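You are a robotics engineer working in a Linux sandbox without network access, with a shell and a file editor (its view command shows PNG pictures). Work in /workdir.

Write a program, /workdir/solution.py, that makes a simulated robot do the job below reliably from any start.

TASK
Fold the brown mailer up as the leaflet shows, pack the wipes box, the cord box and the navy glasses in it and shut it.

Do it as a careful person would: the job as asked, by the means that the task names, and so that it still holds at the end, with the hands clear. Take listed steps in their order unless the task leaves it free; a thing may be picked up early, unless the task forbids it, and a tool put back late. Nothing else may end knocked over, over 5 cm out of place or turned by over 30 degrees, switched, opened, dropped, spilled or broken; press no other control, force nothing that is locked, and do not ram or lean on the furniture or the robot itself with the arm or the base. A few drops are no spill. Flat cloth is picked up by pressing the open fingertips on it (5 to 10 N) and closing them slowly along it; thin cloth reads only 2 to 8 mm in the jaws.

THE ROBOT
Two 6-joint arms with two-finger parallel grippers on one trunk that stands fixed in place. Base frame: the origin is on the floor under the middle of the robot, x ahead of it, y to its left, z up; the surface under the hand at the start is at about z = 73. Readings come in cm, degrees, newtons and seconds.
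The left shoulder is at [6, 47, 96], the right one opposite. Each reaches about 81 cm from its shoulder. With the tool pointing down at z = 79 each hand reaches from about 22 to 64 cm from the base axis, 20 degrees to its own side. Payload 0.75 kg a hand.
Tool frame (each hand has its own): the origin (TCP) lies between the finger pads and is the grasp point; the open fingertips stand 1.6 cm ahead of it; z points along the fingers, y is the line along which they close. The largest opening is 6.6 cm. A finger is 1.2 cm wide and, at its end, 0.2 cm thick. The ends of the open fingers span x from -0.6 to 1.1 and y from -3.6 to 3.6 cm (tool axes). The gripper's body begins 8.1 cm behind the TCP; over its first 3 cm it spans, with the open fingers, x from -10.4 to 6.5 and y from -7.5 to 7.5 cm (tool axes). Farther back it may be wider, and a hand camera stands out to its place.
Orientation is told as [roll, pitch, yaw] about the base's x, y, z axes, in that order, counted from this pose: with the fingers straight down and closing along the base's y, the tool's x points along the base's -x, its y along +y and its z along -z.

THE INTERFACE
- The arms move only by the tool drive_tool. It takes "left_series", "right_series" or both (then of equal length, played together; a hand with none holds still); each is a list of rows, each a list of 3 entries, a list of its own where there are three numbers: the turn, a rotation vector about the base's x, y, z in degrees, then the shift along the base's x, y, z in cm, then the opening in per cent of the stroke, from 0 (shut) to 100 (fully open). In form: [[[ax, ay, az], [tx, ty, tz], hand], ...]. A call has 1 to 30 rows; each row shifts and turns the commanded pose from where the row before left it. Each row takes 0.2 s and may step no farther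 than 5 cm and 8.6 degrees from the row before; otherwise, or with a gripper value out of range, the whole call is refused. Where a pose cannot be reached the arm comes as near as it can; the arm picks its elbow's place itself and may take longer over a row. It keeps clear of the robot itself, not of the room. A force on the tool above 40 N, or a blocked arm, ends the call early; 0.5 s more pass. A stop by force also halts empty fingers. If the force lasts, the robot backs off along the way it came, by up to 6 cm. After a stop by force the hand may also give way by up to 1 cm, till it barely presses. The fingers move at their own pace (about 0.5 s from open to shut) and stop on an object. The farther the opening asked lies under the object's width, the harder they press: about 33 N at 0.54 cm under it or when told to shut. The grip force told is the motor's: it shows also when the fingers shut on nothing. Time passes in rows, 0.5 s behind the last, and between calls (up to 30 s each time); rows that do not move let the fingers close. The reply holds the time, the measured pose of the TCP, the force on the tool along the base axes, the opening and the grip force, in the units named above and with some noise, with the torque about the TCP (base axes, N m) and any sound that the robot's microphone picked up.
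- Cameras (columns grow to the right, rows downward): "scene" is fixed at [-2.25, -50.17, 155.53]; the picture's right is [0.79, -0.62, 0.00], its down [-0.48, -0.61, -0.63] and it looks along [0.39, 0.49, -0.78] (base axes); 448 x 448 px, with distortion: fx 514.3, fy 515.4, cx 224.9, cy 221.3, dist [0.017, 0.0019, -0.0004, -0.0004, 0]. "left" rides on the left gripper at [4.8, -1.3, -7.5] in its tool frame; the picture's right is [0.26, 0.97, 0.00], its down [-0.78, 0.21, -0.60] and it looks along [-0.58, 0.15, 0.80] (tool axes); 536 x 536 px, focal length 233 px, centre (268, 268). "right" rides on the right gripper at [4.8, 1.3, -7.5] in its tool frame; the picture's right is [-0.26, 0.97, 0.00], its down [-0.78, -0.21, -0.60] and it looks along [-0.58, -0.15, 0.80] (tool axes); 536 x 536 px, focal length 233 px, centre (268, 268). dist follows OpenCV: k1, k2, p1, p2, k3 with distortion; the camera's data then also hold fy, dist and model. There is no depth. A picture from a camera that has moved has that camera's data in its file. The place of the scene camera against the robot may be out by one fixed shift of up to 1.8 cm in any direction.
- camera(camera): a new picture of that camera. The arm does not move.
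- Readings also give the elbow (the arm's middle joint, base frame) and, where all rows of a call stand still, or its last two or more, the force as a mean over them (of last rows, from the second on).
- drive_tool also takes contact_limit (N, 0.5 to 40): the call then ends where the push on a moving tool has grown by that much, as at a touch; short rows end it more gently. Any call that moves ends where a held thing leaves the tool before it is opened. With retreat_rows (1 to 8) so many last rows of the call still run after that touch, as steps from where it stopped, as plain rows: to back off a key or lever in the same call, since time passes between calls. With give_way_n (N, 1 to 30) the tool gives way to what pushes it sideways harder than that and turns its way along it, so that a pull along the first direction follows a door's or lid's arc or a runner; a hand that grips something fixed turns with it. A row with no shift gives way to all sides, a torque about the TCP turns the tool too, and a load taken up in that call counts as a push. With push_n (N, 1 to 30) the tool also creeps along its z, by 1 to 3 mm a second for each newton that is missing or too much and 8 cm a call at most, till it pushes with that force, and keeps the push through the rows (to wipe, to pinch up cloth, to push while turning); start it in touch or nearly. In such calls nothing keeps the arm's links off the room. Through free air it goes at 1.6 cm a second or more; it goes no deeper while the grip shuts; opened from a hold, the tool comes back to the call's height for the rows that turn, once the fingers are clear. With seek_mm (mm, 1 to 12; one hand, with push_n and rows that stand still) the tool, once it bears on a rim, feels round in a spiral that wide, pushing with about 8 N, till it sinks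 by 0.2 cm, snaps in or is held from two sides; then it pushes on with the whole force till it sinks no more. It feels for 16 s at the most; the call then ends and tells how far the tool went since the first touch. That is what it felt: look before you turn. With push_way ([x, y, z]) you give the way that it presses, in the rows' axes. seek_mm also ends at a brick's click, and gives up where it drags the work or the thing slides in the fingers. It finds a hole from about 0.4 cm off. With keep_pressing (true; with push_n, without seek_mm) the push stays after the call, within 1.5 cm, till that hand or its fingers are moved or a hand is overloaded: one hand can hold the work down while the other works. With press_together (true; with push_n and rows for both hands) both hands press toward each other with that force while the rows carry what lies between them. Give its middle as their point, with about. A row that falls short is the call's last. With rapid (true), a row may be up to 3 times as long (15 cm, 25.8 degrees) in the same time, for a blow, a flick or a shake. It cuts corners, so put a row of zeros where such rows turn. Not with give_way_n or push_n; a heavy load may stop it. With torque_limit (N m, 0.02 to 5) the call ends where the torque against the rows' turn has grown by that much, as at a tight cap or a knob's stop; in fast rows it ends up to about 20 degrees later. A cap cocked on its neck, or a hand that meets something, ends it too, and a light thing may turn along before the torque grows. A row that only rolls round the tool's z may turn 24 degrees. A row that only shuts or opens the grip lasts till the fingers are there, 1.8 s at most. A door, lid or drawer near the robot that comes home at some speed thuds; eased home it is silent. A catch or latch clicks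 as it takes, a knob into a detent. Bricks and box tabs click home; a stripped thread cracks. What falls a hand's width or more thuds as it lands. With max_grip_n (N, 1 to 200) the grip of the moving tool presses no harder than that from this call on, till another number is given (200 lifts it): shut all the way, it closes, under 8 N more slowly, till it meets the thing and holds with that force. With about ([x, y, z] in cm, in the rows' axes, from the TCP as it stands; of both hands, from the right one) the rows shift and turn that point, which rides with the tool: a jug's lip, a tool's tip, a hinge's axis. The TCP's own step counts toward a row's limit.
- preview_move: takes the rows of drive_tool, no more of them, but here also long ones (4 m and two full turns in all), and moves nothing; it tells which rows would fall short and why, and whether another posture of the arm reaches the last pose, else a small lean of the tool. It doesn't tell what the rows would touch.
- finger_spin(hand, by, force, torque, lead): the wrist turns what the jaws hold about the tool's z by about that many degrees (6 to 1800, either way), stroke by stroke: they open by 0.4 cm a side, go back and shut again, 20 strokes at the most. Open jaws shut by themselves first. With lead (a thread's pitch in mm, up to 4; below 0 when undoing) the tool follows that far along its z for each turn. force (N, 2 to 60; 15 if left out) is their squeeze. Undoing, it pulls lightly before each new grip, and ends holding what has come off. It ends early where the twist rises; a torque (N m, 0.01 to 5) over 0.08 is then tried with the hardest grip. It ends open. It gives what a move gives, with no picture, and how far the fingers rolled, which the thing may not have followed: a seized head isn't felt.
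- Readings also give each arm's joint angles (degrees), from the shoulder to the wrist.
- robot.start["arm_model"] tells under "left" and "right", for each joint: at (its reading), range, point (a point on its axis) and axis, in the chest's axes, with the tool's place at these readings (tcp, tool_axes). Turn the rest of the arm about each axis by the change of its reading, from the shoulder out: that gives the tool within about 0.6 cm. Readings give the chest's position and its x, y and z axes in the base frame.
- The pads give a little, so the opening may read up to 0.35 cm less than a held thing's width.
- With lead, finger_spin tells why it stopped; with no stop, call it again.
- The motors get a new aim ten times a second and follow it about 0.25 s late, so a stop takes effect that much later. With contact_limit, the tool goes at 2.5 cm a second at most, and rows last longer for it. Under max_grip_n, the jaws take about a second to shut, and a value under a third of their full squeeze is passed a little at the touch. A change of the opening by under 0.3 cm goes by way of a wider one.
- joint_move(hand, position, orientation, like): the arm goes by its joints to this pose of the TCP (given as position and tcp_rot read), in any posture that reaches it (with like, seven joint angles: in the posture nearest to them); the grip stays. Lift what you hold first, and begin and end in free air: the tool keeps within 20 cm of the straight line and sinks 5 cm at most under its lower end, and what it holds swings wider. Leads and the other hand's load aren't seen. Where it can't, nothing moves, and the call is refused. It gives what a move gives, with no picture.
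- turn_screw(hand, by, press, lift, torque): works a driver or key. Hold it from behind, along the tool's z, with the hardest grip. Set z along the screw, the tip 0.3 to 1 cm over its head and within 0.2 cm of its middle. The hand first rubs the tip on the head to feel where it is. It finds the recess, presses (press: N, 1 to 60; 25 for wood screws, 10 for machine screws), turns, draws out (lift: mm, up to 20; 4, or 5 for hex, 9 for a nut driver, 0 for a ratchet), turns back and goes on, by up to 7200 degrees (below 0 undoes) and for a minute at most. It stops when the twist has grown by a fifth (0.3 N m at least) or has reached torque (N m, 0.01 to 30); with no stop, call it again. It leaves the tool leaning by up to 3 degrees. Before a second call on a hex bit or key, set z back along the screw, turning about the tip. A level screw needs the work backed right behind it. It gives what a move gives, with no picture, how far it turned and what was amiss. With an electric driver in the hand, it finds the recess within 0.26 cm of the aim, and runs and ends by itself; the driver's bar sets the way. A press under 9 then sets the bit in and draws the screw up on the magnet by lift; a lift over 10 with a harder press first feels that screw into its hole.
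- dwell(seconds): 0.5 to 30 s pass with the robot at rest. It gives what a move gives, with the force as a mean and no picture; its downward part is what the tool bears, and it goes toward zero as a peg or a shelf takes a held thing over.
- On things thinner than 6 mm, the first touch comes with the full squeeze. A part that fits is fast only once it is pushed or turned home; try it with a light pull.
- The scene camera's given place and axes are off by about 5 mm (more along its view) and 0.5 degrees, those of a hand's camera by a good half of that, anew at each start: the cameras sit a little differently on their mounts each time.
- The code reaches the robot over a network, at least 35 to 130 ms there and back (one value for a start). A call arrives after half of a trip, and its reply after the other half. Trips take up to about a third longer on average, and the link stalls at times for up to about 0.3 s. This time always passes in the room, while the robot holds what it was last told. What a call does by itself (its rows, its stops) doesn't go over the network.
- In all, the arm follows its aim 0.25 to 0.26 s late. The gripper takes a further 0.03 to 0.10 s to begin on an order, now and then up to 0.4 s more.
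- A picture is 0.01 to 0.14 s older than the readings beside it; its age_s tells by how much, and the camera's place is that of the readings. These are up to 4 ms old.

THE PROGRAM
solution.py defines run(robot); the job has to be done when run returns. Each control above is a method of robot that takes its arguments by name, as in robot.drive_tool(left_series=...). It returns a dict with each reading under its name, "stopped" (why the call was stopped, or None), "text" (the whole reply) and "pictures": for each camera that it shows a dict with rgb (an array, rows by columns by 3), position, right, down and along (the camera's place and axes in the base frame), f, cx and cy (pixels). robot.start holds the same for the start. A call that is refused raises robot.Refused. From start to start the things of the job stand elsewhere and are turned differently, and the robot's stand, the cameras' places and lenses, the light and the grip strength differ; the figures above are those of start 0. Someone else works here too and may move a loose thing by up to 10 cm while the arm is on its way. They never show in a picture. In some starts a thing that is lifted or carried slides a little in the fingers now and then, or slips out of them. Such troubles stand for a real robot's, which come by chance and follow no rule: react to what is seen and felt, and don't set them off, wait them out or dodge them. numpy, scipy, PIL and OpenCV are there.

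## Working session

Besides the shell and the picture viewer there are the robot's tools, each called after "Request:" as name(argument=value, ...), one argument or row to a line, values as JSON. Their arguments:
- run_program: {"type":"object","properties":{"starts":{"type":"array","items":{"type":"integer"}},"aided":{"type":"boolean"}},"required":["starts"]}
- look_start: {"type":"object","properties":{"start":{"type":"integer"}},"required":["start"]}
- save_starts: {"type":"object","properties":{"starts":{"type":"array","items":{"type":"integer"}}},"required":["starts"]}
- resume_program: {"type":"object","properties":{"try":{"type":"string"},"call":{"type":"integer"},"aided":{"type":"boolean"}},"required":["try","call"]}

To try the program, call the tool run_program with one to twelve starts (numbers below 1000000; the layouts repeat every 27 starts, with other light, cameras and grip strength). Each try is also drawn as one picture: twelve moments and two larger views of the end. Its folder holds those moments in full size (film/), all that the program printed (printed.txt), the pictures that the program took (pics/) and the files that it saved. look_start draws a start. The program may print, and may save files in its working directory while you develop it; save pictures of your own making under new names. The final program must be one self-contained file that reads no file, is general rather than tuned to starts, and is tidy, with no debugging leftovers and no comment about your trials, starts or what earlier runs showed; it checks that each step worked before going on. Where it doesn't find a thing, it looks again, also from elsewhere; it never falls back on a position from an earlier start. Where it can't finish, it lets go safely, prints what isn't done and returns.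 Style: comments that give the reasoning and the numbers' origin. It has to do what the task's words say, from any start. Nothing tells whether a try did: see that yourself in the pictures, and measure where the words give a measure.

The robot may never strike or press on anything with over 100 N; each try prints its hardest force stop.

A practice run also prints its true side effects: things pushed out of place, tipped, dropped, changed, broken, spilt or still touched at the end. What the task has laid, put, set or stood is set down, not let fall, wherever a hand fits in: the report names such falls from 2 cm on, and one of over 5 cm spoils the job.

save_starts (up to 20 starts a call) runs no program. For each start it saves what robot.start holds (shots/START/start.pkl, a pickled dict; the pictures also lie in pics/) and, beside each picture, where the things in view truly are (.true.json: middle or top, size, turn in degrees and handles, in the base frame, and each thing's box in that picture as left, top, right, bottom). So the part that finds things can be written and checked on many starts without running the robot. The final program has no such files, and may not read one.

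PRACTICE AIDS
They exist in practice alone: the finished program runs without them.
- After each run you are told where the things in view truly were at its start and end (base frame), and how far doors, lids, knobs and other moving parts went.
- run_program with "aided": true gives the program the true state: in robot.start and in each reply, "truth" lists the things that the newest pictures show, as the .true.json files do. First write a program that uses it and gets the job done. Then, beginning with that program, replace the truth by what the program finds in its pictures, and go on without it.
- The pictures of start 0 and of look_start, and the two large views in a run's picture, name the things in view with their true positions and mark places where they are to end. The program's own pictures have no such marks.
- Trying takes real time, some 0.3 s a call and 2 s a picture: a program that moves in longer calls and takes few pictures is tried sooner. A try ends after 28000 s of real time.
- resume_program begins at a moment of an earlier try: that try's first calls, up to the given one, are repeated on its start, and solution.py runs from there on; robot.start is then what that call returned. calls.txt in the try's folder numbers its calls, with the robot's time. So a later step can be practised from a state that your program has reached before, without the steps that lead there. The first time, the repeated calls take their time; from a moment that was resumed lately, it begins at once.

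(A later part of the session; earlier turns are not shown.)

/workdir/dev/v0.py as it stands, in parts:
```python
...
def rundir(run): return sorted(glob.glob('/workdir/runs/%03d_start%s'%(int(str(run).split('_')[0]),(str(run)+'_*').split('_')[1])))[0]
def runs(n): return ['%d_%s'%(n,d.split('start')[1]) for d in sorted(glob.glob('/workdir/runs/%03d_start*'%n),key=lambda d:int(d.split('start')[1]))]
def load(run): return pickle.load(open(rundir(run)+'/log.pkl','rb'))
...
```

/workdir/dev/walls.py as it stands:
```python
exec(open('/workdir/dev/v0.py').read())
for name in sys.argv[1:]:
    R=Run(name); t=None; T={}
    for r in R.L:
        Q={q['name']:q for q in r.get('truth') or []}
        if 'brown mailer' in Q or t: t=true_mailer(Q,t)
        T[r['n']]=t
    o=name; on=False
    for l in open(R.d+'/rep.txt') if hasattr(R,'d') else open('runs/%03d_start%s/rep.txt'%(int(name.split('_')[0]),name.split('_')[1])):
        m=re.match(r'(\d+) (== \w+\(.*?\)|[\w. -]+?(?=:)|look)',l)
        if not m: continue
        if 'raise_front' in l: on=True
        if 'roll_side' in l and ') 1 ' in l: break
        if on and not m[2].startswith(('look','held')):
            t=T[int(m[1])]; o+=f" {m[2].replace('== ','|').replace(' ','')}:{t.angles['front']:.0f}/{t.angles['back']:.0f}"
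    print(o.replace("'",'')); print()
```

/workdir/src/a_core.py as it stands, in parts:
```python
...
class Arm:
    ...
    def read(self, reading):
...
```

Request:
run_program(
  starts=[2,9,13,15,20,24],
  aided=true,
)

```text
start 2: the program ran to its end; ended at 862 s after 374 calls; force stops 2, the hardest at 41 N; side effects: order box is still touched; picture: runs/073_start2/film.png
truly, at the start (base frame, cm): brown mailer middle [30.1, 3.9, 73.1], turned -81.0 degrees; wipes box middle [48.2, -18.4, 73.8], turned -102.0 degrees; brown mailer inside top [30.5, 4.0, 73.3], turned -81.0 degrees; cord box middle [51.4, 30.1, 73.8], turned -49.0 degrees; navy glasses middle [32.1, -28.5, 74.3], turned 28.0 degrees; brown mailer left back ear middle [36.2, 16.8, 73.1], turned to 0.0 degrees (shut 90.0, open 0.0); brown mailer left lid wing middle [44.5, 17.4, 73.1], turned to 0.0 degrees (shut 90.0, open 0.0); brown mailer left outer wall middle [28.0, 16.7, 73.1], turned to -0.0 degrees (shut 90.0, open 0.0); brown mailer left wall top middle [27.4, 20.2, 73.1], turned to -0.0 degrees (shut 90.0, open 0.0); brown mailer back wall middle [38.3, 5.3, 73.1], turned to -0.0 degrees (shut 90.0, open 0.0); brown mailer left inner wall middle [26.9, 23.5, 73.1], turned to -0.0 degrees (shut 90.0, open 0.0); brown mailer lid middle [46.3, 6.6, 73.1], turned to -0.0 degrees (shut 90.0, open 0.0); brown mailer right wall top middle [32.7, -12.4, 73.1], turned to -0.0 degrees (shut 90.0, open 0.0); brown mailer right inner wall middle [33.3, -15.7, 73.1], turned to -0.0 degrees (shut 90.0, open 0.0); brown mailer right outer wall middle [32.1, -8.9, 73.1], turned to -0.0 degrees (shut 90.0, open 0.0); brown mailer tuck flap middle [54.0, 7.8, 73.1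], turned to -0.0 degrees (shut 90.0, open 0.0)
truly, at the end (base frame, cm): brown mailer middle [39.2, 4.1, 73.1], turned -96.0 degrees; wipes box middle [48.3, -18.4, 73.8], turned -100.0 degrees; brown mailer inside top [39.6, 4.1, 73.3], turned -96.0 degrees; cord box middle [45.1, 30.1, 73.8], turned -47.0 degrees; navy glasses middle [32.1, -28.9, 74.3], turned 23.0 degrees; brown mailer front wall middle [34.0, 4.7, 76.3], turned to 88.5 degrees (shut 90.0, open 0.0); brown mailer left front ear middle [37.3, 14.0, 76.2], turned to 87.5 degrees (shut 90.0, open 0.0); brown mailer left back ear middle [43.8, 13.1, 76.6], turned to 90.4 degrees (shut 90.0, open 0.0); brown mailer back wall middle [45.0, 3.5, 76.2], turned to 77.8 degrees (shut 90.0, open 0.0); brown mailer left outer wall middle [40.6, 16.4, 75.1], turned to 37.4 degrees (shut 90.0, open 0.0); brown mailer left wall top middle [40.9, 19.0, 77.3], turned to 22.8 degrees (shut 90.0, open 0.0); brown mailer right front ear middle [35.3, -4.7, 76.2], turned to 96.7 degrees (shut 90.0, open 0.0); brown mailer lid middle [48.3, 3.1, 83.6], turned to -19.7 degrees (shut 90.0, open 0.0); brown mailer right back ear middle [41.8, -5.6, 76.6], turned to 93.6 degrees (shut 90.0, open 0.0); brown mailer left lid wing middle [47.5, 12.8, 84.7], turned to 69.6 degrees (shut 90.0, open 0.0); brown mailer left inner wall middle [41.0, 20.6, 80.3], turned to 1.6 degrees (shut 90.0, open 0.0)
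truly, parts that move: brown mailer left back ear turns from 90 (shut) to 0 (open) degrees: 0 at the start, -76.7 to 166.9 on the way, 90.4 at the end; brown mailer left lid wing turns from 90 (shut) to 0 (open) degrees: 0 at the start, -4 to 124.4 on the way, 69.6 at the end; brown mailer left outer wall turns from 90 (shut) to 0 (open) degrees: -0 at the start, -0.1 to 91.1 on the way, 37.4 at the end; brown mailer left wall top turns from 90 (shut) to 0 (open) degrees: -0 at the start, -0.7 to 36.4 on the way, 22.8 at the end; brown mailer back wall turns from 90 (shut) to 0 (open) degrees: -0 at the start, -0 to 162.2 on the way, 77.8 at the end; brown mailer left inner wall turns from 90 (shut) to 0 (open) degrees: -0 at the start, -13.3 to 42.5 on the way, 1.6 at the end; brown mailer lid turns from 90 (shut) to 0 (open) degrees: -0 at the start, -47.1 to 41.1 on the way, -19.7 at the end; brown mailer right wall top turns from 90 (shut) to 0 (open) degrees: -0 at the start, -1 to 0.7 on the way, 0.7 at the end
ABORT the step 'right wall' failed 4 times 862s real 1546s; halted halted seat_side(1,) 1 seat_side(1,) 2 ! right_wall(-1, 'back') 1 right_wall(-1, 'back') 2 right_wall(-1, 'back') 3

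start 9: the program ran to its end; ended at 1202 s after 551 calls; force stops 1, the hardest at 44 N; side effects: order box is still touched; picture: runs/073_start9/film.png
truly, at the start (base frame, cm): brown mailer middle [33.6, 11.9, 73.1], turned -87.0 degrees; wipes box middle [62.7, -22.3, 73.8], turned 90.0 degrees; brown mailer inside top [34.0, 11.9, 73.3], turned -87.0 degrees; cord box middle [46.2, 36.0, 73.8], turned -56.0 degrees; navy glasses middle [46.8, -15.2, 74.3], turned 19.0 degrees; brown mailer left outer wall middle [32.9, 24.9, 73.1], turned to -0.0 degrees (shut 90.0, open 0.0); brown mailer left wall top middle [32.7, 28.3, 73.1], turned to -0.0 degrees (shut 90.0, open 0.0); brown mailer left inner wall middle [32.5, 31.7, 73.1], turned to -0.0 degrees (shut 90.0, open 0.0); brown mailer left back ear middle [41.1, 24.1, 73.1], turned to 0.0 degrees (shut 90.0, open 0.0); brown mailer left front ear middle [24.8, 23.2, 73.1], turned to -0.0 degrees (shut 90.0, open 0.0); brown mailer back wall middle [41.9, 12.3, 73.1], turned to -0.0 degrees (shut 90.0, open 0.0); brown mailer front wall middle [25.4, 11.4, 73.1], turned to -0.0 degrees (shut 90.0, open 0.0); brown mailer left lid wing middle [49.4, 23.8, 73.1], turned to 0.0 degrees (shut 90.0, open 0.0); brown mailer lid middle [50.0, 12.8, 73.1], turned to -0.0 degrees (shut 90.0, open 0.0); strap tin middle [31.3, -46.5, 74.0], turned -90.0 degrees; brown mailer right back ear middle [42.4, 0.6, 73.1], turned to 0.0 degrees (shut 90.0, open 0.0)
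truly, at the end (base frame, cm): brown mailer middle [39.3, 1.6, 73.1], turned -99.0 degrees; wipes box middle [62.7, -22.3, 73.8], turned 90.0 degrees; brown mailer inside top [39.7, 1.5, 73.3], turned -99.0 degrees; cord box middle [46.2, 36.0, 73.8], turned -56.0 degrees; navy glasses middle [46.1, -27.1, 74.3], turned -25.0 degrees; brown mailer front wall middle [33.4, 2.5, 76.2], turned to 74.7 degrees (shut 90.0, open 0.0); brown mailer right front ear middle [34.0, -7.5, 76.6], turned to 83.0 degrees (shut 90.0, open 0.0); brown mailer right back ear middle [41.2, -8.4, 76.5], turned to 89.0 degrees (shut 90.0, open 0.0); brown mailer back wall middle [44.9, 0.7, 76.3], turned to 80.1 degrees (shut 90.0, open 0.0); brown mailer right outer wall middle [37.2, -11.2, 73.2], turned to 0.0 degrees (shut 90.0, open 0.0); brown mailer right wall top middle [36.7, -14.7, 73.2], turned to 0.8 degrees (shut 90.0, open 0.0); brown mailer lid middle [47.8, 0.2, 83.7], turned to -19.1 degrees (shut 90.0, open 0.0); brown mailer left back ear middle [44.4, 11.0, 76.5], turned to 74.1 degrees (shut 90.0, open 0.0); brown mailer right lid wing middle [46.1, -10.7, 83.7], turned to 0.0 degrees (shut 90.0, open 0.0); brown mailer left front ear middle [36.8, 13.1, 76.5], turned to 49.6 degrees (shut 90.0, open 0.0); brown mailer right inner wall middle [36.1, -18.0, 73.2], turned to -0.1 degrees (shut 90.0, open 0.0)
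truly, parts that move: brown mailer left outer wall turns from 90 (shut) to 0 (open) degrees: -0 at the start, -0.1 to 90.3 on the way, 13 at the end; brown mailer left wall top turns from 90 (shut) to 0 (open) degrees: -0 at the start, -0.1 to 76.4 on the way, 36.7 at the end; brown mailer left inner wall turns from 90 (shut) to 0 (open) degrees: -0 at the start, -0.1 to 114.1 on the way, 60.8 at the end; brown mailer left back ear turns from 90 (shut) to 0 (open) degrees: 0 at the start, -76 to 172 on the way, 74.1 at the end; brown mailer left front ear turns from 90 (shut) to 0 (open) degrees: -0 at the start, -78.9 to 172 on the way, 49.6 at the end; brown mailer back wall turns from 90 (shut) to 0 (open) degrees: -0 at the start, -0 to 162.1 on the way, 80.1 at the end; brown mailer front wall turns from 90 (shut) to 0 (open) degrees: -0 at the start, -0 to 162.1 on the way, 74.7 at the end; brown mailer left lid wing turns from 90 (shut) to 0 (open) degrees: 0 at the start, -5 to 7.1 on the way, -0.3 at the end
ABORT the step 'roll side' failed 4 times 1202s real 1960s; ! fold_ear(1, 'back') 1 right_wall(1, 'back') 1 right_wall(1, 'back') 2 right_wall(1, 'back') 3 roll_side(1,) 1 the mailer has got away from the holding hand roll_side(1,) 2 halted the mailer has got away from the holding hand roll_side(1,) 3

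start 13: the program ran to its end; ended at 1142 s after 489 calls; force stops 3, the hardest at 44 N; side effects: none; picture: runs/073_start13/film.png
truly, at the start (base frame, cm): brown mailer middle [30.9, -3.3, 73.1], turned -117.0 degrees; wipes box middle [65.9, -27.4, 73.8], turned -81.0 degrees; brown mailer inside top [31.3, -3.4, 73.3], turned -117.0 degrees; cord box middle [54.0, 20.9, 73.8], turned -30.0 degrees; navy glasses middle [44.1, -34.1, 74.3], turned -17.0 degrees; brown mailer right lid wing middle [40.6, -20.5, 73.1], turned to 0.0 degrees (shut 90.0, open 0.0); brown mailer right back ear middle [32.9, -17.4, 73.1], turned to 0.0 degrees (shut 90.0, open 0.0); navy glasses right temple middle [43.8, -33.1, 73.8], turned to 87.6 degrees (shut 88.0, open 0.0); brown mailer right wall top middle [23.5, -18.0, 73.1], turned to -0.0 degrees (shut 90.0, open 0.0); brown mailer right outer wall middle [25.0, -14.9, 73.1], turned to -0.0 degrees (shut 90.0, open 0.0); brown mailer right inner wall middle [21.9, -21.0, 73.1], turned to -0.0 degrees (shut 90.0, open 0.0); navy glasses left temple middle [44.8, -33.4, 73.2], turned to 85.0 degrees (shut 85.0, open 0.0); brown mailer lid middle [45.6, -10.7, 73.1], turned to -0.0 degrees (shut 90.0, open 0.0); brown mailer back wall middle [38.3, -7.0, 73.1], turned to -0.0 degrees (shut 90.0, open 0.0); brown mailer tuck flap middle [52.5, -14.2, 73.1], turned to -0.0 degrees (shut 90.0, open 0.0); brown mailer left front ear middle [29.0, 10.9, 73.1], turned to -0.0 degrees (shut 90.0, open 0.0)
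truly, at the end (base frame, cm): brown mailer middle [41.6, -0.6, 73.1], turned -57.0 degrees; wipes box middle [65.9, -27.4, 73.8], turned -81.0 degrees; brown mailer inside top [42.0, -0.4, 73.3], turned -57.0 degrees; cord box middle [54.0, 20.9, 73.8], turned -30.0 degrees; navy glasses middle [44.1, -34.1, 74.3], turned -17.0 degrees; brown mailer left lid wing middle [43.0, 13.3, 83.8], turned to 0.2 degrees (shut 90.0, open 0.0); brown mailer tuck flap middle [52.0, 6.0, 90.6], turned to -0.7 degrees (shut 90.0, open 0.0); brown mailer right inner wall middle [47.9, -10.3, 80.8], turned to 56.1 degrees (shut 90.0, open 0.0); brown mailer lid middle [48.9, 4.0, 83.8], turned to -18.1 degrees (shut 90.0, open 0.0); brown mailer right wall top middle [49.1, -12.2, 78.4], turned to 30.1 degrees (shut 90.0, open 0.0); brown mailer left back ear middle [39.5, 9.3, 76.5], turned to 90.4 degrees (shut 90.0, open 0.0); brown mailer right lid wing middle [52.8, -5.2, 84.7], turned to 58.3 degrees (shut 90.0, open 0.0); brown mailer right front ear middle [44.3, -9.9, 76.1], turned to 95.1 degrees (shut 90.0, open 0.0); brown mailer right outer wall middle [48.0, -10.5, 75.6], turned to 51.5 degrees (shut 90.0, open 0.0); brown mailer left front ear middle [34.1, 6.1, 76.1], turned to 86.3 degrees (shut 90.0, open 0.0); brown mailer left wall top middle [32.8, 13.3, 73.2], turned to -0.3 degrees (shut 90.0, open 0.0)
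truly, parts that move: brown mailer right lid wing turns from 90 (shut) to 0 (open) degrees: 0 at the start, -6.4 to 112.6 on the way, 58.3 at the end; brown mailer right back ear turns from 90 (shut) to 0 (open) degrees: 0 at the start, -77.2 to 160.4 on the way, 87.5 at the end; navy glasses right temple turns from 88 (shut) to 0 (open) degrees: 87.6 at the start, 87.6 to 87.6 on the way, 87.6 at the end; brown mailer right wall top turns from 90 (shut) to 0 (open) degrees: -0 at the start, -1.3 to 75.6 on the way, 30.1 at the end; brown mailer right outer wall turns from 90 (shut) to 0 (open) degrees: -0 at the start, -0.1 to 90.4 on the way, 51.5 at the end; brown mailer right inner wall turns from 90 (shut) to 0 (open) degrees: -0 at the start, -0.1 to 117.6 on the way, 56.1 at the end; navy glasses left temple turns from 85 (shut) to 0 (open) degrees: 85 at the start, 85 to 85 on the way, 85 at the end; brown mailer lid turns from 90 (shut) to 0 (open) degrees: -0 at the start, -46.7 to 40.7 on the way, -18.1 at the end
ABORT the step 'roll side' failed 4 times 1142s real 1800s; ! fold_ear(-1, 'back') 1 roll_side(-1,) 1 halted the mailer has got away from the holding hand roll_side(-1,) 2 halted the mailer has got away from the holding hand roll_side(-1,) 3 halted the mailer has got away from the holding hand

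start 15: the program ran to its end; ended at 753 s after 364 calls; force stops 4, the hardest at 42 N; side effects: order box is still touched; picture: runs/073_start15/film.png
truly, at the start (base frame, cm): brown mailer middle [30.5, -0.8, 73.1], turned -71.0 degrees; wipes box middle [46.9, -26.3, 73.8], turned -153.0 degrees; brown mailer inside top [30.9, -0.6, 73.3], turned -71.0 degrees; cord box middle [59.2, 26.7, 73.8], turned -87.0 degrees; navy glasses middle [29.9, -26.5, 74.3], turned -26.0 degrees; navy glasses right temple middle [29.8, -25.5, 73.8], turned to 87.6 degrees (shut 88.0, open 0.0); brown mailer right inner wall middle [36.8, -19.6, 73.1], turned to -0.0 degrees (shut 90.0, open 0.0); navy glasses left temple middle [30.7, -25.9, 73.2], turned to 85.0 degrees (shut 85.0, open 0.0); brown mailer right wall top middle [35.7, -16.4, 73.1], turned to -0.0 degrees (shut 90.0, open 0.0); brown mailer right outer wall middle [34.6, -13.1, 73.1], turned to -0.0 degrees (shut 90.0, open 0.0); brown mailer left outer wall middle [26.3, 11.6, 73.1], turned to -0.0 degrees (shut 90.0, open 0.0); brown mailer right front ear middle [26.5, -14.5, 73.1], turned to -0.0 degrees (shut 90.0, open 0.0); brown mailer left wall top middle [25.2, 14.9, 73.1], turned to -0.0 degrees (shut 90.0, open 0.0); brown mailer left front ear middle [19.0, 7.8, 73.1], turned to -0.0 degrees (shut 90.0, open 0.0); brown mailer left back ear middle [34.5, 13.0, 73.1], turned to 0.0 degrees (shut 90.0, open 0.0); brown mailer left inner wall middle [24.2, 18.1, 73.1], turned to -0.0 degrees (shut 90.0, open 0.0)
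truly, at the end (base frame, cm): brown mailer middle [39.2, 1.3, 73.1], turned -91.0 degrees; wipes box middle [46.9, -26.3, 73.8], turned -153.0 degrees; brown mailer inside top [39.6, 1.3, 73.3], turned -91.0 degrees; cord box middle [59.2, 26.7, 73.8], turned -87.0 degrees; brown mailer front wall middle [34.2, 1.4, 76.3], turned to 92.7 degrees (shut 90.0, open 0.0); brown mailer right front ear middle [36.2, -7.9, 76.0], turned to 95.5 degrees (shut 90.0, open 0.0); brown mailer right back ear middle [42.1, -8.2, 76.3], turned to 92.2 degrees (shut 90.0, open 0.0); brown mailer back wall middle [44.6, 1.2, 76.3], turned to 85.3 degrees (shut 90.0, open 0.0); brown mailer right outer wall middle [38.9, -11.7, 73.2], turned to 0.5 degrees (shut 90.0, open 0.0); brown mailer lid middle [47.0, 1.1, 84.0], turned to -20.1 degrees (shut 90.0, open 0.0); brown mailer left front ear middle [36.7, 10.6, 76.0], turned to 95.1 degrees (shut 90.0, open 0.0); brown mailer left inner wall middle [39.5, 14.4, 81.7], turned to 13.6 degrees (shut 90.0, open 0.0); brown mailer left back ear middle [42.6, 10.6, 76.3], turned to 91.9 degrees (shut 90.0, open 0.0); brown mailer right lid wing middle [46.7, -9.9, 84.0], turned to 0.0 degrees (shut 90.0, open 0.0); brown mailer left lid wing middle [47.2, 12.1, 84.0], turned to -0.0 degrees (shut 90.0, open 0.0); brown mailer left outer wall middle [39.5, 13.1, 75.6], turned to 51.3 degrees (shut 90.0, open 0.0)
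truly, parts that move: navy glasses right temple turns from 88 (shut) to 0 (open) degrees: 87.6 at the start, 87.6 to 87.6 on the way, 87.6 at the end; brown mailer right inner wall turns from 90 (shut) to 0 (open) degrees: -0 at the start, -0 to 1.3 on the way, 0.3 at the end; navy glasses left temple turns from 85 (shut) to 0 (open) degrees: 85 at the start, 85 to 85 on the way, 85 at the end; brown mailer right wall top turns from 90 (shut) to 0 (open) degrees: -0 at the start, -1.1 to 0.8 on the way, 0.3 at the end; brown mailer right outer wall turns from 90 (shut) to 0 (open) degrees: -0 at the start, -0.5 to 3.6 on the way, 0.5 at the end; brown mailer left outer wall turns from 90 (shut) to 0 (open) degrees: -0 at the start, -0.1 to 90.5 on the way, 51.3 at the end; brown mailer right front ear turns from 90 (shut) to 0 (open) degrees: -0 at the start, -78.9 to 172 on the way, 95.5 at the end; brown mailer left wall top turns from 90 (shut) to 0 (open) degrees: -0 at the start, -0 to 70.7 on the way, 53.9 at the end
ABORT the step 'roll side' failed 4 times 753s real 1318s; ! fold_ear(1, 'back') 1 right_wall(1, 'back') 1 halted roll_side(1,) 1 halted roll_side(1,) 2 halted roll_side(1,) 3 halted

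start 20: the program ran to its end; ended at 1174 s after 518 calls; force stops 3, the hardest at 45 N; side effects: order box is still touched; picture: runs/073_start20/film.png
truly, at the start (base frame, cm): brown mailer middle [32.7, 4.1, 73.1], turned -59.0 degrees; wipes box middle [56.0, -20.4, 73.8], turned 2.0 degrees; brown mailer inside top [33.0, 4.3, 73.3], turned -59.0 degrees; cord box middle [47.3, 30.8, 73.8], turned -144.0 degrees; navy glasses middle [31.4, -23.0, 74.3], turned 32.0 degrees; brown mailer left back ear middle [33.7, 18.4, 73.1], turned to 0.0 degrees (shut 90.0, open 0.0); brown mailer left lid wing middle [41.2, 21.9, 73.1], turned to 0.0 degrees (shut 90.0, open 0.0); brown mailer back wall middle [39.9, 8.3, 73.1], turned to -0.0 degrees (shut 90.0, open 0.0); brown mailer lid middle [46.8, 12.5, 73.1], turned to -0.0 degrees (shut 90.0, open 0.0); brown mailer left outer wall middle [26.1, 15.3, 73.1], turned to -0.0 degrees (shut 90.0, open 0.0); brown mailer left wall top middle [24.3, 18.3, 73.1], turned to -0.0 degrees (shut 90.0, open 0.0); brown mailer right front ear middle [31.7, -10.2, 73.1], turned to -0.0 degrees (shut 90.0, open 0.0); navy glasses right temple middle [30.5, -22.5, 73.8], turned to 87.6 degrees (shut 88.0, open 0.0); brown mailer left inner wall middle [22.6, 21.2, 73.1], turned to -0.0 degrees (shut 90.0, open 0.0); navy glasses left temple middle [31.3, -22.0, 73.2], turned to 85.0 degrees (shut 85.0, open 0.0); brown mailer tuck flap middle [53.5, 16.5, 73.1], turned to -0.0 degrees (shut 90.0, open 0.0)
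truly, at the end (base frame, cm): brown mailer middle [39.3, 3.8, 73.1], turned -97.0 degrees; wipes box middle [56.0, -20.4, 73.8], turned 2.0 degrees; brown mailer inside top [39.7, 3.7, 73.3], turned -97.0 degrees; cord box middle [47.3, 30.8, 73.8], turned -144.0 degrees; navy glasses middle [31.2, -28.1, 74.3], turned -12.0 degrees; brown mailer front wall middle [33.8, 4.4, 76.3], turned to 83.5 degrees (shut 90.0, open 0.0); brown mailer right front ear middle [34.9, -5.3, 76.4], turned to 87.5 degrees (shut 90.0, open 0.0); brown mailer right back ear middle [41.6, -6.1, 76.5], turned to 90.3 degrees (shut 90.0, open 0.0); brown mailer back wall middle [45.0, 3.1, 76.3], turned to 78.9 degrees (shut 90.0, open 0.0); brown mailer right outer wall middle [37.7, -9.1, 73.2], turned to 0.2 degrees (shut 90.0, open 0.0); brown mailer left front ear middle [37.2, 13.4, 76.4], turned to 95.0 degrees (shut 90.0, open 0.0); brown mailer lid middle [47.9, 2.7, 83.8], turned to -16.7 degrees (shut 90.0, open 0.0); brown mailer left back ear middle [43.9, 12.8, 76.5], turned to 90.2 degrees (shut 90.0, open 0.0); brown mailer right lid wing middle [46.6, -8.2, 83.7], turned to 0.0 degrees (shut 90.0, open 0.0); brown mailer left outer wall middle [40.7, 15.4, 75.7], turned to 53.3 degrees (shut 90.0, open 0.0); brown mailer left lid wing middle [47.4, 12.7, 84.7], turned to 59.8 degrees (shut 90.0, open 0.0)
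truly, parts that move: brown mailer left back ear turns from 90 (shut) to 0 (open) degrees: 0 at the start, -77.1 to 165.4 on the way, 90.2 at the end; brown mailer left lid wing turns from 90 (shut) to 0 (open) degrees: 0 at the start, -13.4 to 114.7 on the way, 59.8 at the end; brown mailer back wall turns from 90 (shut) to 0 (open) degrees: -0 at the start, -0 to 162.3 on the way, 78.9 at the end; brown mailer lid turns from 90 (shut) to 0 (open) degrees: -0 at the start, -46.8 to 41.6 on the way, -16.7 at the end; brown mailer left outer wall turns from 90 (shut) to 0 (open) degrees: -0 at the start, -0.1 to 93.5 on the way, 53.3 at the end; brown mailer left wall top turns from 90 (shut) to 0 (open) degrees: -0 at the start, -0 to 60.4 on the way, 29 at the end; brown mailer right front ear turns from 90 (shut) to 0 (open) degrees: -0 at the start, -78.9 to 172 on the way, 87.5 at the end; navy glasses right temple turns from 88 (shut) to 0 (open) degrees: 87.6 at the start, 87.6 to 87.7 on the way, 87.7 at the end
ABORT the step 'roll side' failed 4 times 1173s real 1837s; ! fold_ear(1, 'back') 1 ! fold_ear(1, 'back') 2 roll_side(1,) 1 halted the mailer has got away from the holding hand roll_side(1,) 2 halted the mailer has got away from the holding hand roll_side(1,) 3 halted

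start 24: the program ran to its end; ended at 825 s after 389 calls; force stops 4, the hardest at 46 N; side effects: order box is still touched; picture: runs/073_start24/film.png
truly, at the start (base frame, cm): brown mailer middle [24.7, 6.8, 73.1], turned -90.0 degrees; wipes box middle [51.3, -16.0, 73.8], turned 146.0 degrees; brown mailer inside top [25.1, 6.8, 73.3], turned -90.0 degrees; cord box middle [42.2, 28.0, 73.8], turned -29.0 degrees; navy glasses middle [37.7, -18.1, 74.3], turned 19.0 degrees; brown mailer left lid wing middle [41.2, 17.7, 73.1], turned to 0.0 degrees (shut 90.0, open 0.0); brown mailer left back ear middle [32.9, 18.5, 73.1], turned to 0.0 degrees (shut 90.0, open 0.0); brown mailer lid middle [41.2, 6.7, 73.1], turned to -0.0 degrees (shut 90.0, open 0.0); brown mailer back wall middle [33.0, 6.7, 73.1], turned to -0.0 degrees (shut 90.0, open 0.0); brown mailer left outer wall middle [24.8, 19.8, 73.1], turned to -0.0 degrees (shut 90.0, open 0.0); brown mailer left wall top middle [24.8, 23.3, 73.1], turned to -0.0 degrees (shut 90.0, open 0.0); brown mailer tuck flap middle [48.9, 6.6, 73.1], turned to -0.0 degrees (shut 90.0, open 0.0); navy glasses right temple middle [36.9, -17.5, 73.8], turned to 87.6 degrees (shut 88.0, open 0.0); brown mailer left inner wall middle [24.8, 26.7, 73.1], turned to -0.0 degrees (shut 90.0, open 0.0); navy glasses left temple middle [37.8, -17.2, 73.2], turned to 85.0 degrees (shut 85.0, open 0.0); brown mailer right inner wall middle [24.6, -13.1, 73.1], turned to -0.0 degrees (shut 90.0, open 0.0)
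truly, at the end (base frame, cm): brown mailer middle [38.9, 3.3, 73.1], turned -91.0 degrees; wipes box middle [51.3, -16.0, 73.8], turned 146.0 degrees; brown mailer inside top [39.3, 3.3, 73.3], turned -91.0 degrees; cord box middle [45.3, 29.8, 73.8], turned -31.0 degrees; navy glasses middle [27.5, -25.0, 74.3], turned -26.0 degrees; brown mailer front wall middle [33.9, 3.3, 76.3], turned to 92.9 degrees (shut 90.0, open 0.0); brown mailer right front ear middle [36.0, -6.0, 76.0], turned to 95.2 degrees (shut 90.0, open 0.0); brown mailer back wall middle [44.5, 3.2, 76.3], turned to 81.3 degrees (shut 90.0, open 0.0); brown mailer right back ear middle [42.1, -6.2, 76.5], turned to 92.1 degrees (shut 90.0, open 0.0); brown mailer right outer wall middle [38.7, -9.7, 73.2], turned to 0.2 degrees (shut 90.0, open 0.0); brown mailer left front ear middle [36.3, 12.6, 76.0], turned to 95.1 degrees (shut 90.0, open 0.0); brown mailer lid middle [47.2, 3.2, 83.8], turned to -17.8 degrees (shut 90.0, open 0.0); brown mailer left back ear middle [42.4, 12.7, 76.5], turned to 90.7 degrees (shut 90.0, open 0.0); brown mailer left inner wall middle [39.0, 16.3, 81.7], turned to 14.2 degrees (shut 90.0, open 0.0); brown mailer right lid wing middle [47.1, -7.8, 83.8], turned to 0.0 degrees (shut 90.0, open 0.0); brown mailer left outer wall middle [39.0, 15.1, 75.6], turned to 51.2 degrees (shut 90.0, open 0.0)
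truly, parts that move: brown mailer left lid wing turns from 90 (shut) to 0 (open) degrees: 0 at the start, -4.6 to 7.8 on the way, 1 at the end; brown mailer left back ear turns from 90 (shut) to 0 (open) degrees: 0 at the start, -76.2 to 166.4 on the way, 90.7 at the end; brown mailer lid turns from 90 (shut) to 0 (open) degrees: -0 at the start, -45.7 to 42.1 on the way, -17.8 at the end; brown mailer back wall turns from 90 (shut) to 0 (open) degrees: -0 at the start, -0 to 162.1 on the way, 81.3 at the end; brown mailer left outer wall turns from 90 (shut) to 0 (open) degrees: -0 at the start, -0.1 to 90.5 on the way, 51.2 at the end; brown mailer left wall top turns from 90 (shut) to 0 (open) degrees: -0 at the start, -0.8 to 70.4 on the way, 54.3 at the end; brown mailer tuck flap turns from 90 (shut) to 0 (open) degrees: -0 at the start, -1.1 to 2.2 on the way, -1 at the end; navy glasses right temple turns from 88 (shut) to 0 (open) degrees: 87.6 at the start, 87.6 to 87.7 on the way, 87.7 at the end
ABORT the step 'roll side' failed 4 times 825s real 1411s; ! fold_ear(1, 'back') 1 right_wall(1, 'back') 1 right_wall(1, 'back') 2 halted roll_side(1,) 1 halted roll_side(1,) 2 halted roll_side(1,) 3 halted
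```

```bash
cd /workdir; ./r 73_15 "flat:" 62 175 | grep -v -E 'held thing|held:|dragged|stopped in row|^[0-9]+ look fit.{0,30}: \|$' | sed 's/ fit0.[0-9]* err([^)]*)//' | awk '!/pinched|slid|eased/ || !s[$1]++'
```

```text
141 flat: l p[3.1 4.3 3.3] e[-0.5 -0.7 0.2] F[-11 -1 28] g6.57 |
148 look : | f=94 feL=-44 feR=-44
148 == crease_back(1,) 0 t278 |
156 140: l p[-9.5 6.5 9.1] e[0.3 0. 0.2] F[0 -1 4] g0.0 r p[0. -16.8 1. ] e[0. -0. -0.] F[0 0 26] g6.6 | l=31
162 look l-11: | b=64
162 == press_back(1,) 0 t312 |
164 141: l p[1.2 5.7 4.2] e[0.5 0.2 -0.1] F[3 1 9] g0.0 | b=138 l=18 beL=-2 beR=-2
166 -52: l p[0.8 5.6 3.9] e[0.1 0.1 -0.3] F[6 1 16] g0.0 r p[-1.4 -6.5 14.8] e[-0.4 -0.2 -0.4] F[-6 -5 -1] g0.0 | M(38.2,1.6,3.1) b=142 l=-47 beL=-12 tilt2
173 flat 10: l p[0.4 5.6 3.3] e[1. 0.1 1.1] F[5 1 14] g0.0 | b=147 beL=-24 beR=-24
174 flat 22: l p[0.3 5.6 3.1] e[0.8 0.1 0.9] F[10 -1 20] g0.0 | b=150 beL=-31 beR=-31
175 flat 30: l p[0.1 5.6 2.9] e[0.6 0.1 0.7] F[13 -4 22] g0.0 | M(37.5,1.9,3.0) b=153 beL=-41 beR=-41
176 flat 30: l p[-0.2 5.6 2.5] e[0.4 0.1 0.3] F[13 -3 21] g0.0 | f=90 b=157 beL=-56 beR=-56
177 flat 30: l p[-0.6 5.7 2.1] e[0. 0.2 -0.1] F[12 -3 19] g0.0 | M(37.3,1.9,3.7) f=81 b=162 l=-22 beL=-74 beR=-74
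178 flat: l p[-0.6 5.7 2.1] e[-0.1 0.2 -0.1] F[12 -3 19] g0.0 | beL=-77 beR=-77
184 look : | b=94 l=-19 beL=-40 beR=-40
184 == fold_ear(-1, 'back') 0 t358 |
203 160: r p[4.5 -6.6 1.6] e[0.6 -0.2 0.1] F[-2 -1 1] g0.0 | b=81 beR=170
209 look : | beR=92
209 == fold_ear(-1, 'front') 0 t419 |
213 160: r p[-4. -6.7 1.6] e[0.1 -0.2 -0.1] F[5 0 -1] g0.0 | feR=172
219 look feR-6: | feR=96
219 == fold_ear(1, 'back') 0 t446 |
226 !! an arm was stopped t467 l p[10.6 12.2 1.2] e[0.4 0.4 0.1] F[-2 7 4] g0.0 r p[-0.2 -3. 0.4] e[0. 0.1 0.1] F[-1 -3 26] g0.0 | wL=-5
236 look : | wL=-1
236 == fold_ear(1, 'back') 1 t481 |
245 160: l p[4.8 6.6 2.2] e[0.6 0.1 0.5] F[-3 1 1] g0.0 | b=75 beL=169
251 look : | beL=92
251 == fold_ear(1, 'front') 0 t516 |
256 160: l p[-4.3 6.6 1.6] e[-0.2 0.1 -0.1] F[4 -1 0] g0.0 | M(38.7,1.9,0.6) f=68 feL=172
262 look : | f=76 feL=95
262 == right_wall(1, 'front') 0 t544 |
265 pushed: l p[-5.8 8.3 3. ] e[0.1 0.2 -0.1] F[-3 1 -2] g0.0 | f=93
271 == right_wall(1, 'back') 0 t562 |
273 pushed: l p[5.8 8.4 2.5] e[-0.1 0.2 -0.5] F[6 -1 -5] g0.0 | b=93
279 look : | b=83
279 == right_wall(1, 'back') 1 t577 |
281 pushed: l p[5.9 8.4 2.7] e[0. 0.2 -0.4] F[6 -1 -4] g0.0 | b=93
287 look : | b=85
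287 == lift_side(1,) 0 t593 |
291 touch: l p[-2. 20.4 0.7] e[-0.3 0.2 0.1] F[0 1 14] g6.53 |
293 up: l p[-1.8 17.7 3.8] e[-0.1 0.3 -0.2] F[-2 9 5] g6.6 | tL=15 iL=33
300 look : | tL=1 iL=12
300 == raise_side(1,) 0 t622 |
306 65: l p[-0.4 5.4 8.3] e[0.1 0.1 0.8] F[-8 11 27] g6.53 | oL=90 tL=71 iL=21
312 look : | oL=38 tL=30 iL=10
312 == roll_side(1,) 0 t650 |
315 86: l p[-1.5 10.4 7.5] e[0.1 0. -0. ] F[-1 2 1] g3.93 | oL=88 tL=45 iL=14
317 5.5: l p[-0.9 8.8 6.6] e[0. -0.3 1.5] F[-13 15 28] g3.63 | oL=90 tL=69 iL=23
```

```bash
cd /workdir && for s in 2 9 13; do echo "-- $s"; ./r 73_$s "== raise_side" 24 165 | grep -v -E 'held thing|held:|dragged|stopped in row' | sed 's/ fit0.[0-9]* err([^)]*)//' | awk '!s[$1]++' | head -16; done; python3 dev/walls.py 73_2 73_9 73_13 73_24 | sed 's/.*|fold_ear/fold_ear/; s/ touch.*up:/ up:/' | cut -c1-330
```

```text
-- 2
258 == raise_side(1,) 0 t550 |
262 !! halted t566 l p[0.5 7. 8.8] e[0. 0. 0.] F[0 3 1] g6.61 r p[0.1 -3.2 0.3] e[0. 0. 0.] F[-1 -3 5] g0.0 | M(39.0,3.8,0.9) b=90 beL=103 feL=104 oL=91 tL=7 iL=-7 w
263 65: l p[0.5 7. 8.8] e[0. 0. -0.] F[-1 2 2] g6.61 | beL=98 feL=98
269 look tL-15 iL+16 feR-5: | beL=91 feL=95 oL=48 tL=4 iL=-2 wL=64
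  route risk 6 left
271 86: l p[-1.9 12.2 8.1] e[-0.1 0.4 -0.2] F[-1 4 1] g3.86 | M(38.9,3.6,0.9) b=88 oL=88 tL=9 iL=5 wL=92
273 !! halted t592 l p[0.3 10.8 7. ] e[0. 0. 0.] F[-2 5 9] g4.12 r p[0.3 -3.9 0.3] e[0. 0. 0.] F[-1 -2 4] g0.0 | M(39.6,2.6,-2.0) b=83 beL=102 feL=111 oL=91 tL=36 iL
274 5.5: l p[0.3 10.7 7. ] e[0.1 -0.1 0.1] F[0 1 3] g3.78 | beL=94 feL=105 tL=30 iL=-4 wL=119
280 look oL+41 tL+61 iL+103 wL-4 feR-4: | b=81 l=-21 beL=91 feL=95 oL=51 tL=28 iL=3 wL=72
283 top: l p[-1.7 9.8 5.7] e[-0.4 0.5 -1.1] F[1 0 2] g0.0 | tL=24
-- 9
313 == raise_side(1,) 0 t653 |
319 65: l p[-0.2 5.2 7.3] e[0.3 -0.1 -0.2] F[-1 1 13] g6.5 | f=91 beL=89 oL=88 tL=76 iL=59
325 look beL+5 tL+8 iL-9: | beL=87 oL=37 tL=30 iL=23
329 86: l p[-1.2 10.2 7.3] e[0.3 0. 0.1] F[0 2 1] g3.87 | oL=81 tL=47 iL=32
331 5.5: l p[-1. 9. 5.1] e[-0.1 -0. -0.1] F[-1 2 3] g3.79 | beL=89 oL=87 tL=76 iL=52
332 1.3: l p[0.2 8.5 1.5] e[0.1 -0.4 0.2] F[-2 1 1] g3.65 | feL=93 tL=74 iL=83
333 pinched: l p[-0. 9.7 1.5] e[0.1 0.2 -0.5] F[1 -11 -1] g0.83 | M(38.4,1.6,4.1) feL=90 oL=90 tL=69 iL=111
334 slid: l p[0.2 9.7 1.1] e[-0.1 0.2 0.5] F[-9 9 25] g0.86 | b=80
335 eased: l p[0.3 9.3 1. ] e[0.1 -0.2 0.3] F[0 -1 0] g2.26 | tL=64 iL=105
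337 pinched: l p[-0. 9.7 1.9] e[0.1 0.2 -0.1] F[2 -7 0] g0.9 | tL=66 iL=114
338 slid: l p[0.2 9.6 1. ] e[-0.1 0.2 0.4] F[-8 7 24] g0.86 | tL=68 iL=112
339 eased: l p[0.3 9.4 1. ] e[0.1 -0.1 0.3] F[-1 0 0] g2.26 | tL=65 iL=106
341 pinched: l p[-0.1 9.7 2. ] e[0. 0.2 -0. ] F[2 -8 0] g0.83 | iL=114
342 slid: l p[0.3 9.6 0.6] e[0. 0.2 0. ] F[-4 4 16] g0.86 | tL=71 iL=109
343 eased: l p[0.4 9.5 0.7] e[0.2 -0. -0. ] F[0 -2 -2] g2.18 | tL=65 iL=107
351 look tL-33 iL+28: | oL=53 tL=42 iL=68
-- 13
270 == raise_side(-1,) 0 t594 |
275 65: r p[-0.3 -5.2 7.6] e[0.2 0.1 0.1] F[-5 -7 21] g6.47 | f=91 b=80 beR=93 oR=90 tR=76 iR=61 wR=66
281 look tR+9 iR-10 wR-19: | beR=87 oR=38 tR=28 iR=23 wR=59
284 86: r p[-1.5 -10.2 7.2] e[0.1 0. -0. ] F[-2 -3 1] g3.85 | b=78 oR=84 tR=47 iR=33
286 5.5: r p[-1.1 -8.9 5. ] e[-0.1 0.1 -0.2] F[-1 -2 3] g3.78 | oR=88 tR=74 iR=57
287 1.3: r p[0.1 -8.5 1.4] e[0. 0.4 0.1] F[-1 -1 3] g3.64 | beR=89 feR=93 tR=69 iR=88
288 pinched: r p[-0.2 -9.6 1.4] e[-0.1 -0.1 -0.6] F[3 10 -2] g0.84 | feR=90 oR=90 tR=67 iR=113
289 slid: r p[-0.2 -9.5 1.4] e[-0.4 -0. 0.8] F[-14 -13 29] g0.84 | tR=65 iR=115
290 eased: r p[0. -9.3 1.1] e[-0.2 0.2 0.4] F[-1 0 1] g2.24 | b=80 tR=60 iR=111
292 pinched: r p[-0.3 -9.5 1.8] e[-0.2 -0.1 -0.2] F[3 8 0] g0.84 | tR=62 iR=118
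293 slid: r p[-0.1 -9.5 1.4] e[-0.4 -0. 0.8] F[-11 -11 30] g0.88 |
294 eased: r p[0.1 -9.2 1.1] e[-0.1 0.3 0.4] F[-1 0 0] g2.17 | tR=60 iR=110
296 pinched: r p[-0.3 -9.6 1.8] e[-0.2 -0.1 -0.2] F[2 8 0] g0.84 | M(38.6,-0.9,-1.1) tR=62 iR=118
297 slid: r p[-0.1 -9.5 1.3] e[-0.4 -0. 0.7] F[-12 -11 28] g0.88 |
298 eased: r p[0.1 -9.3 1.1] e[-0.2 0.2 0.4] F[-2 -1 0] g2.24 | iR=109
306 look oR-5 tR-29 iR+24 wR-22: | beR=87 oR=56 tR=40 iR=70
fold_ear(1,front):81/86 160:71/93 |right_wall(1,front):75/83 pushed:93/83 |right_wall(1,back):93/83 pushed:93/93 |lift_side(1,):93/93 up:93/93 |raise_side(1,):93/93 65:92/90 |roll_side(1,):92/90 86:92/88 5.5:92/82 1.3:92/82 pinched:92/82 slid:92/82 eased:92/82 pinched:92/82 slid:92/82 eased:92/82 pinched:92/82 slid:92/82 eased:9

fold_ear(1,front):81/76 160:65/76 |right_wall(1,front):75/76 pushed:93/76 |right_wall(1,back):93/76 pushed:93/93 |right_wall(1,back):93/80 pushed:93/93 |right_wall(1,back):93/80 pushed:93/93 |right_wall(1,back):93/79 pushed:93/93 |lift_side(1,):93/79 up:93/79 |raise_side(1,):93/79 65:91/79 |roll_side(1,):91/79 86:91/79 5.5:91/79

fold_ear(-1,front):81/87 160:73/93 |right_wall(-1,front):75/84 pushed:93/84 |lift_side(-1,):93/84 up:93/84 |raise_side(-1,):93/84 65:91/80 |roll_side(-1,):91/79 86:91/78 5.5:91/78 1.3:91/78 pinched:91/79 slid:91/80 eased:91/80 pinched:91/80 slid:91/80 eased:91/80 pinched:91/80 slid:91/80 eased:91/80

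fold_ear(1,front):81/80 160:73/80 |right_wall(1,front):75/80 pushed:93/80 |right_wall(1,back):93/80 pushed:93/93 |right_wall(1,back):93/80 pushed:93/92 |right_wall(1,back):93/77 pushed:93/93 |lift_side(1,):93/81 up:93/81 |raise_side(1,):93/81 65:93/81 |roll_side(1,):93/81 86:93/81 5.5:93/81 1.3:93/81 pinched:93/81 slid:93/81 eas
```

```bash
cd /workdir && ./r 73_13 "== fold_ear(-1, 'back') 0" 9 170;  ./r 73_2 "== fold_ear(1, 'back') 0" 9 170; python3 - <<'E'
exec(open('/workdir/dev/v0.py').read())
E=[]
for n in runs(72)+runs(73):
    fr,L=pickle.load(open(rundir(n)+'/looks.pkl','rb'))
    for l in L:
        if l['found'] and l['step'] and ('right_wall' in l['step'][0] or 'fold_ear' in l['step'][0]) and len(l['views'])>2:
            E.append([l['found'][3][k]-l['true'][3][k] for k in('front','back')]+[l['found'][0]-l['true'][0]])
E=np.array(E); print(len(E),E.mean(0),E.std(0),np.percentile(E,[2,98],axis=0))
E
```

```text
206 == fold_ear(-1, 'back') 0 t442 |
209 held: l p[-0.1 3.2 0.4] e[0.1 -0. 0.1] F[-2 2 22] g0.0 | M(38.6,-0.7,-0.8)
211 look fit0.83 err(0.0,-0.1,-0) : |
213 !! an arm was stopped t461 l p[-0.2 3.1 0.4] e[0.1 -0. 0.1] F[-1 4 27] g0.0 r p[10.8 -12.4 1.1] e[0.6 -0.6 0.1] F[-1 -8 5] g0.0 | wR=-3
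223 look fit0.84 err(0.1,-0.1,-0) : | l=-22 wR=-1
223 == fold_ear(-1, 'back') 1 t476 |
225 held: l p[-0.2 3.2 0.4] e[-0. -0. 0.1] F[-2 3 24] g0.0 |
227 look fit0.82 err(0.1,-0.1,-0) : |
232 160: r p[3.5 -5.6 1.5] e[-0.7 0.8 -0.2] F[-2 -3 2] g0.0 | l=-14 beR=160 wR=109
199 == fold_ear(1, 'back') 0 t415 |
202 held: r p[-0. -3.2 0.2] e[0.1 -0. -0.1] F[-1 -1 21] g0.0 |
204 look fit0.83 err(-0.0,-0.1,-0) feR-5: |
209 160: l p[4.2 6.1 1.5] e[-0. -0.3 -0.3] F[-2 2 2] g0.0 | l=-16 beL=167 wL=105
215 look fit0.83 err(-0.0,-0.2,-0) feR-5: | b=86 beL=91 wL=56
215 == fold_ear(1, 'front') 0 t454 |
220 160: l p[-4.2 6.6 1.7] e[-0.1 0.1 -0. ] F[4 1 -1] g0.0 | f=71 b=93 feL=172 wL=115
227 look fit0.78 err(-0.0,-0.2,-0) wL-5 feR-4: | f=75 b=83 l=-17 feL=95 wL=64
227 == right_wall(1, 'front') 0 t485 |
98 [ 1.47 -0.32 -0.03] [0.58 0.6  0.05] [[ 0.19 -1.53 -0.12]
 [ 2.48  0.82  0.07]]
```

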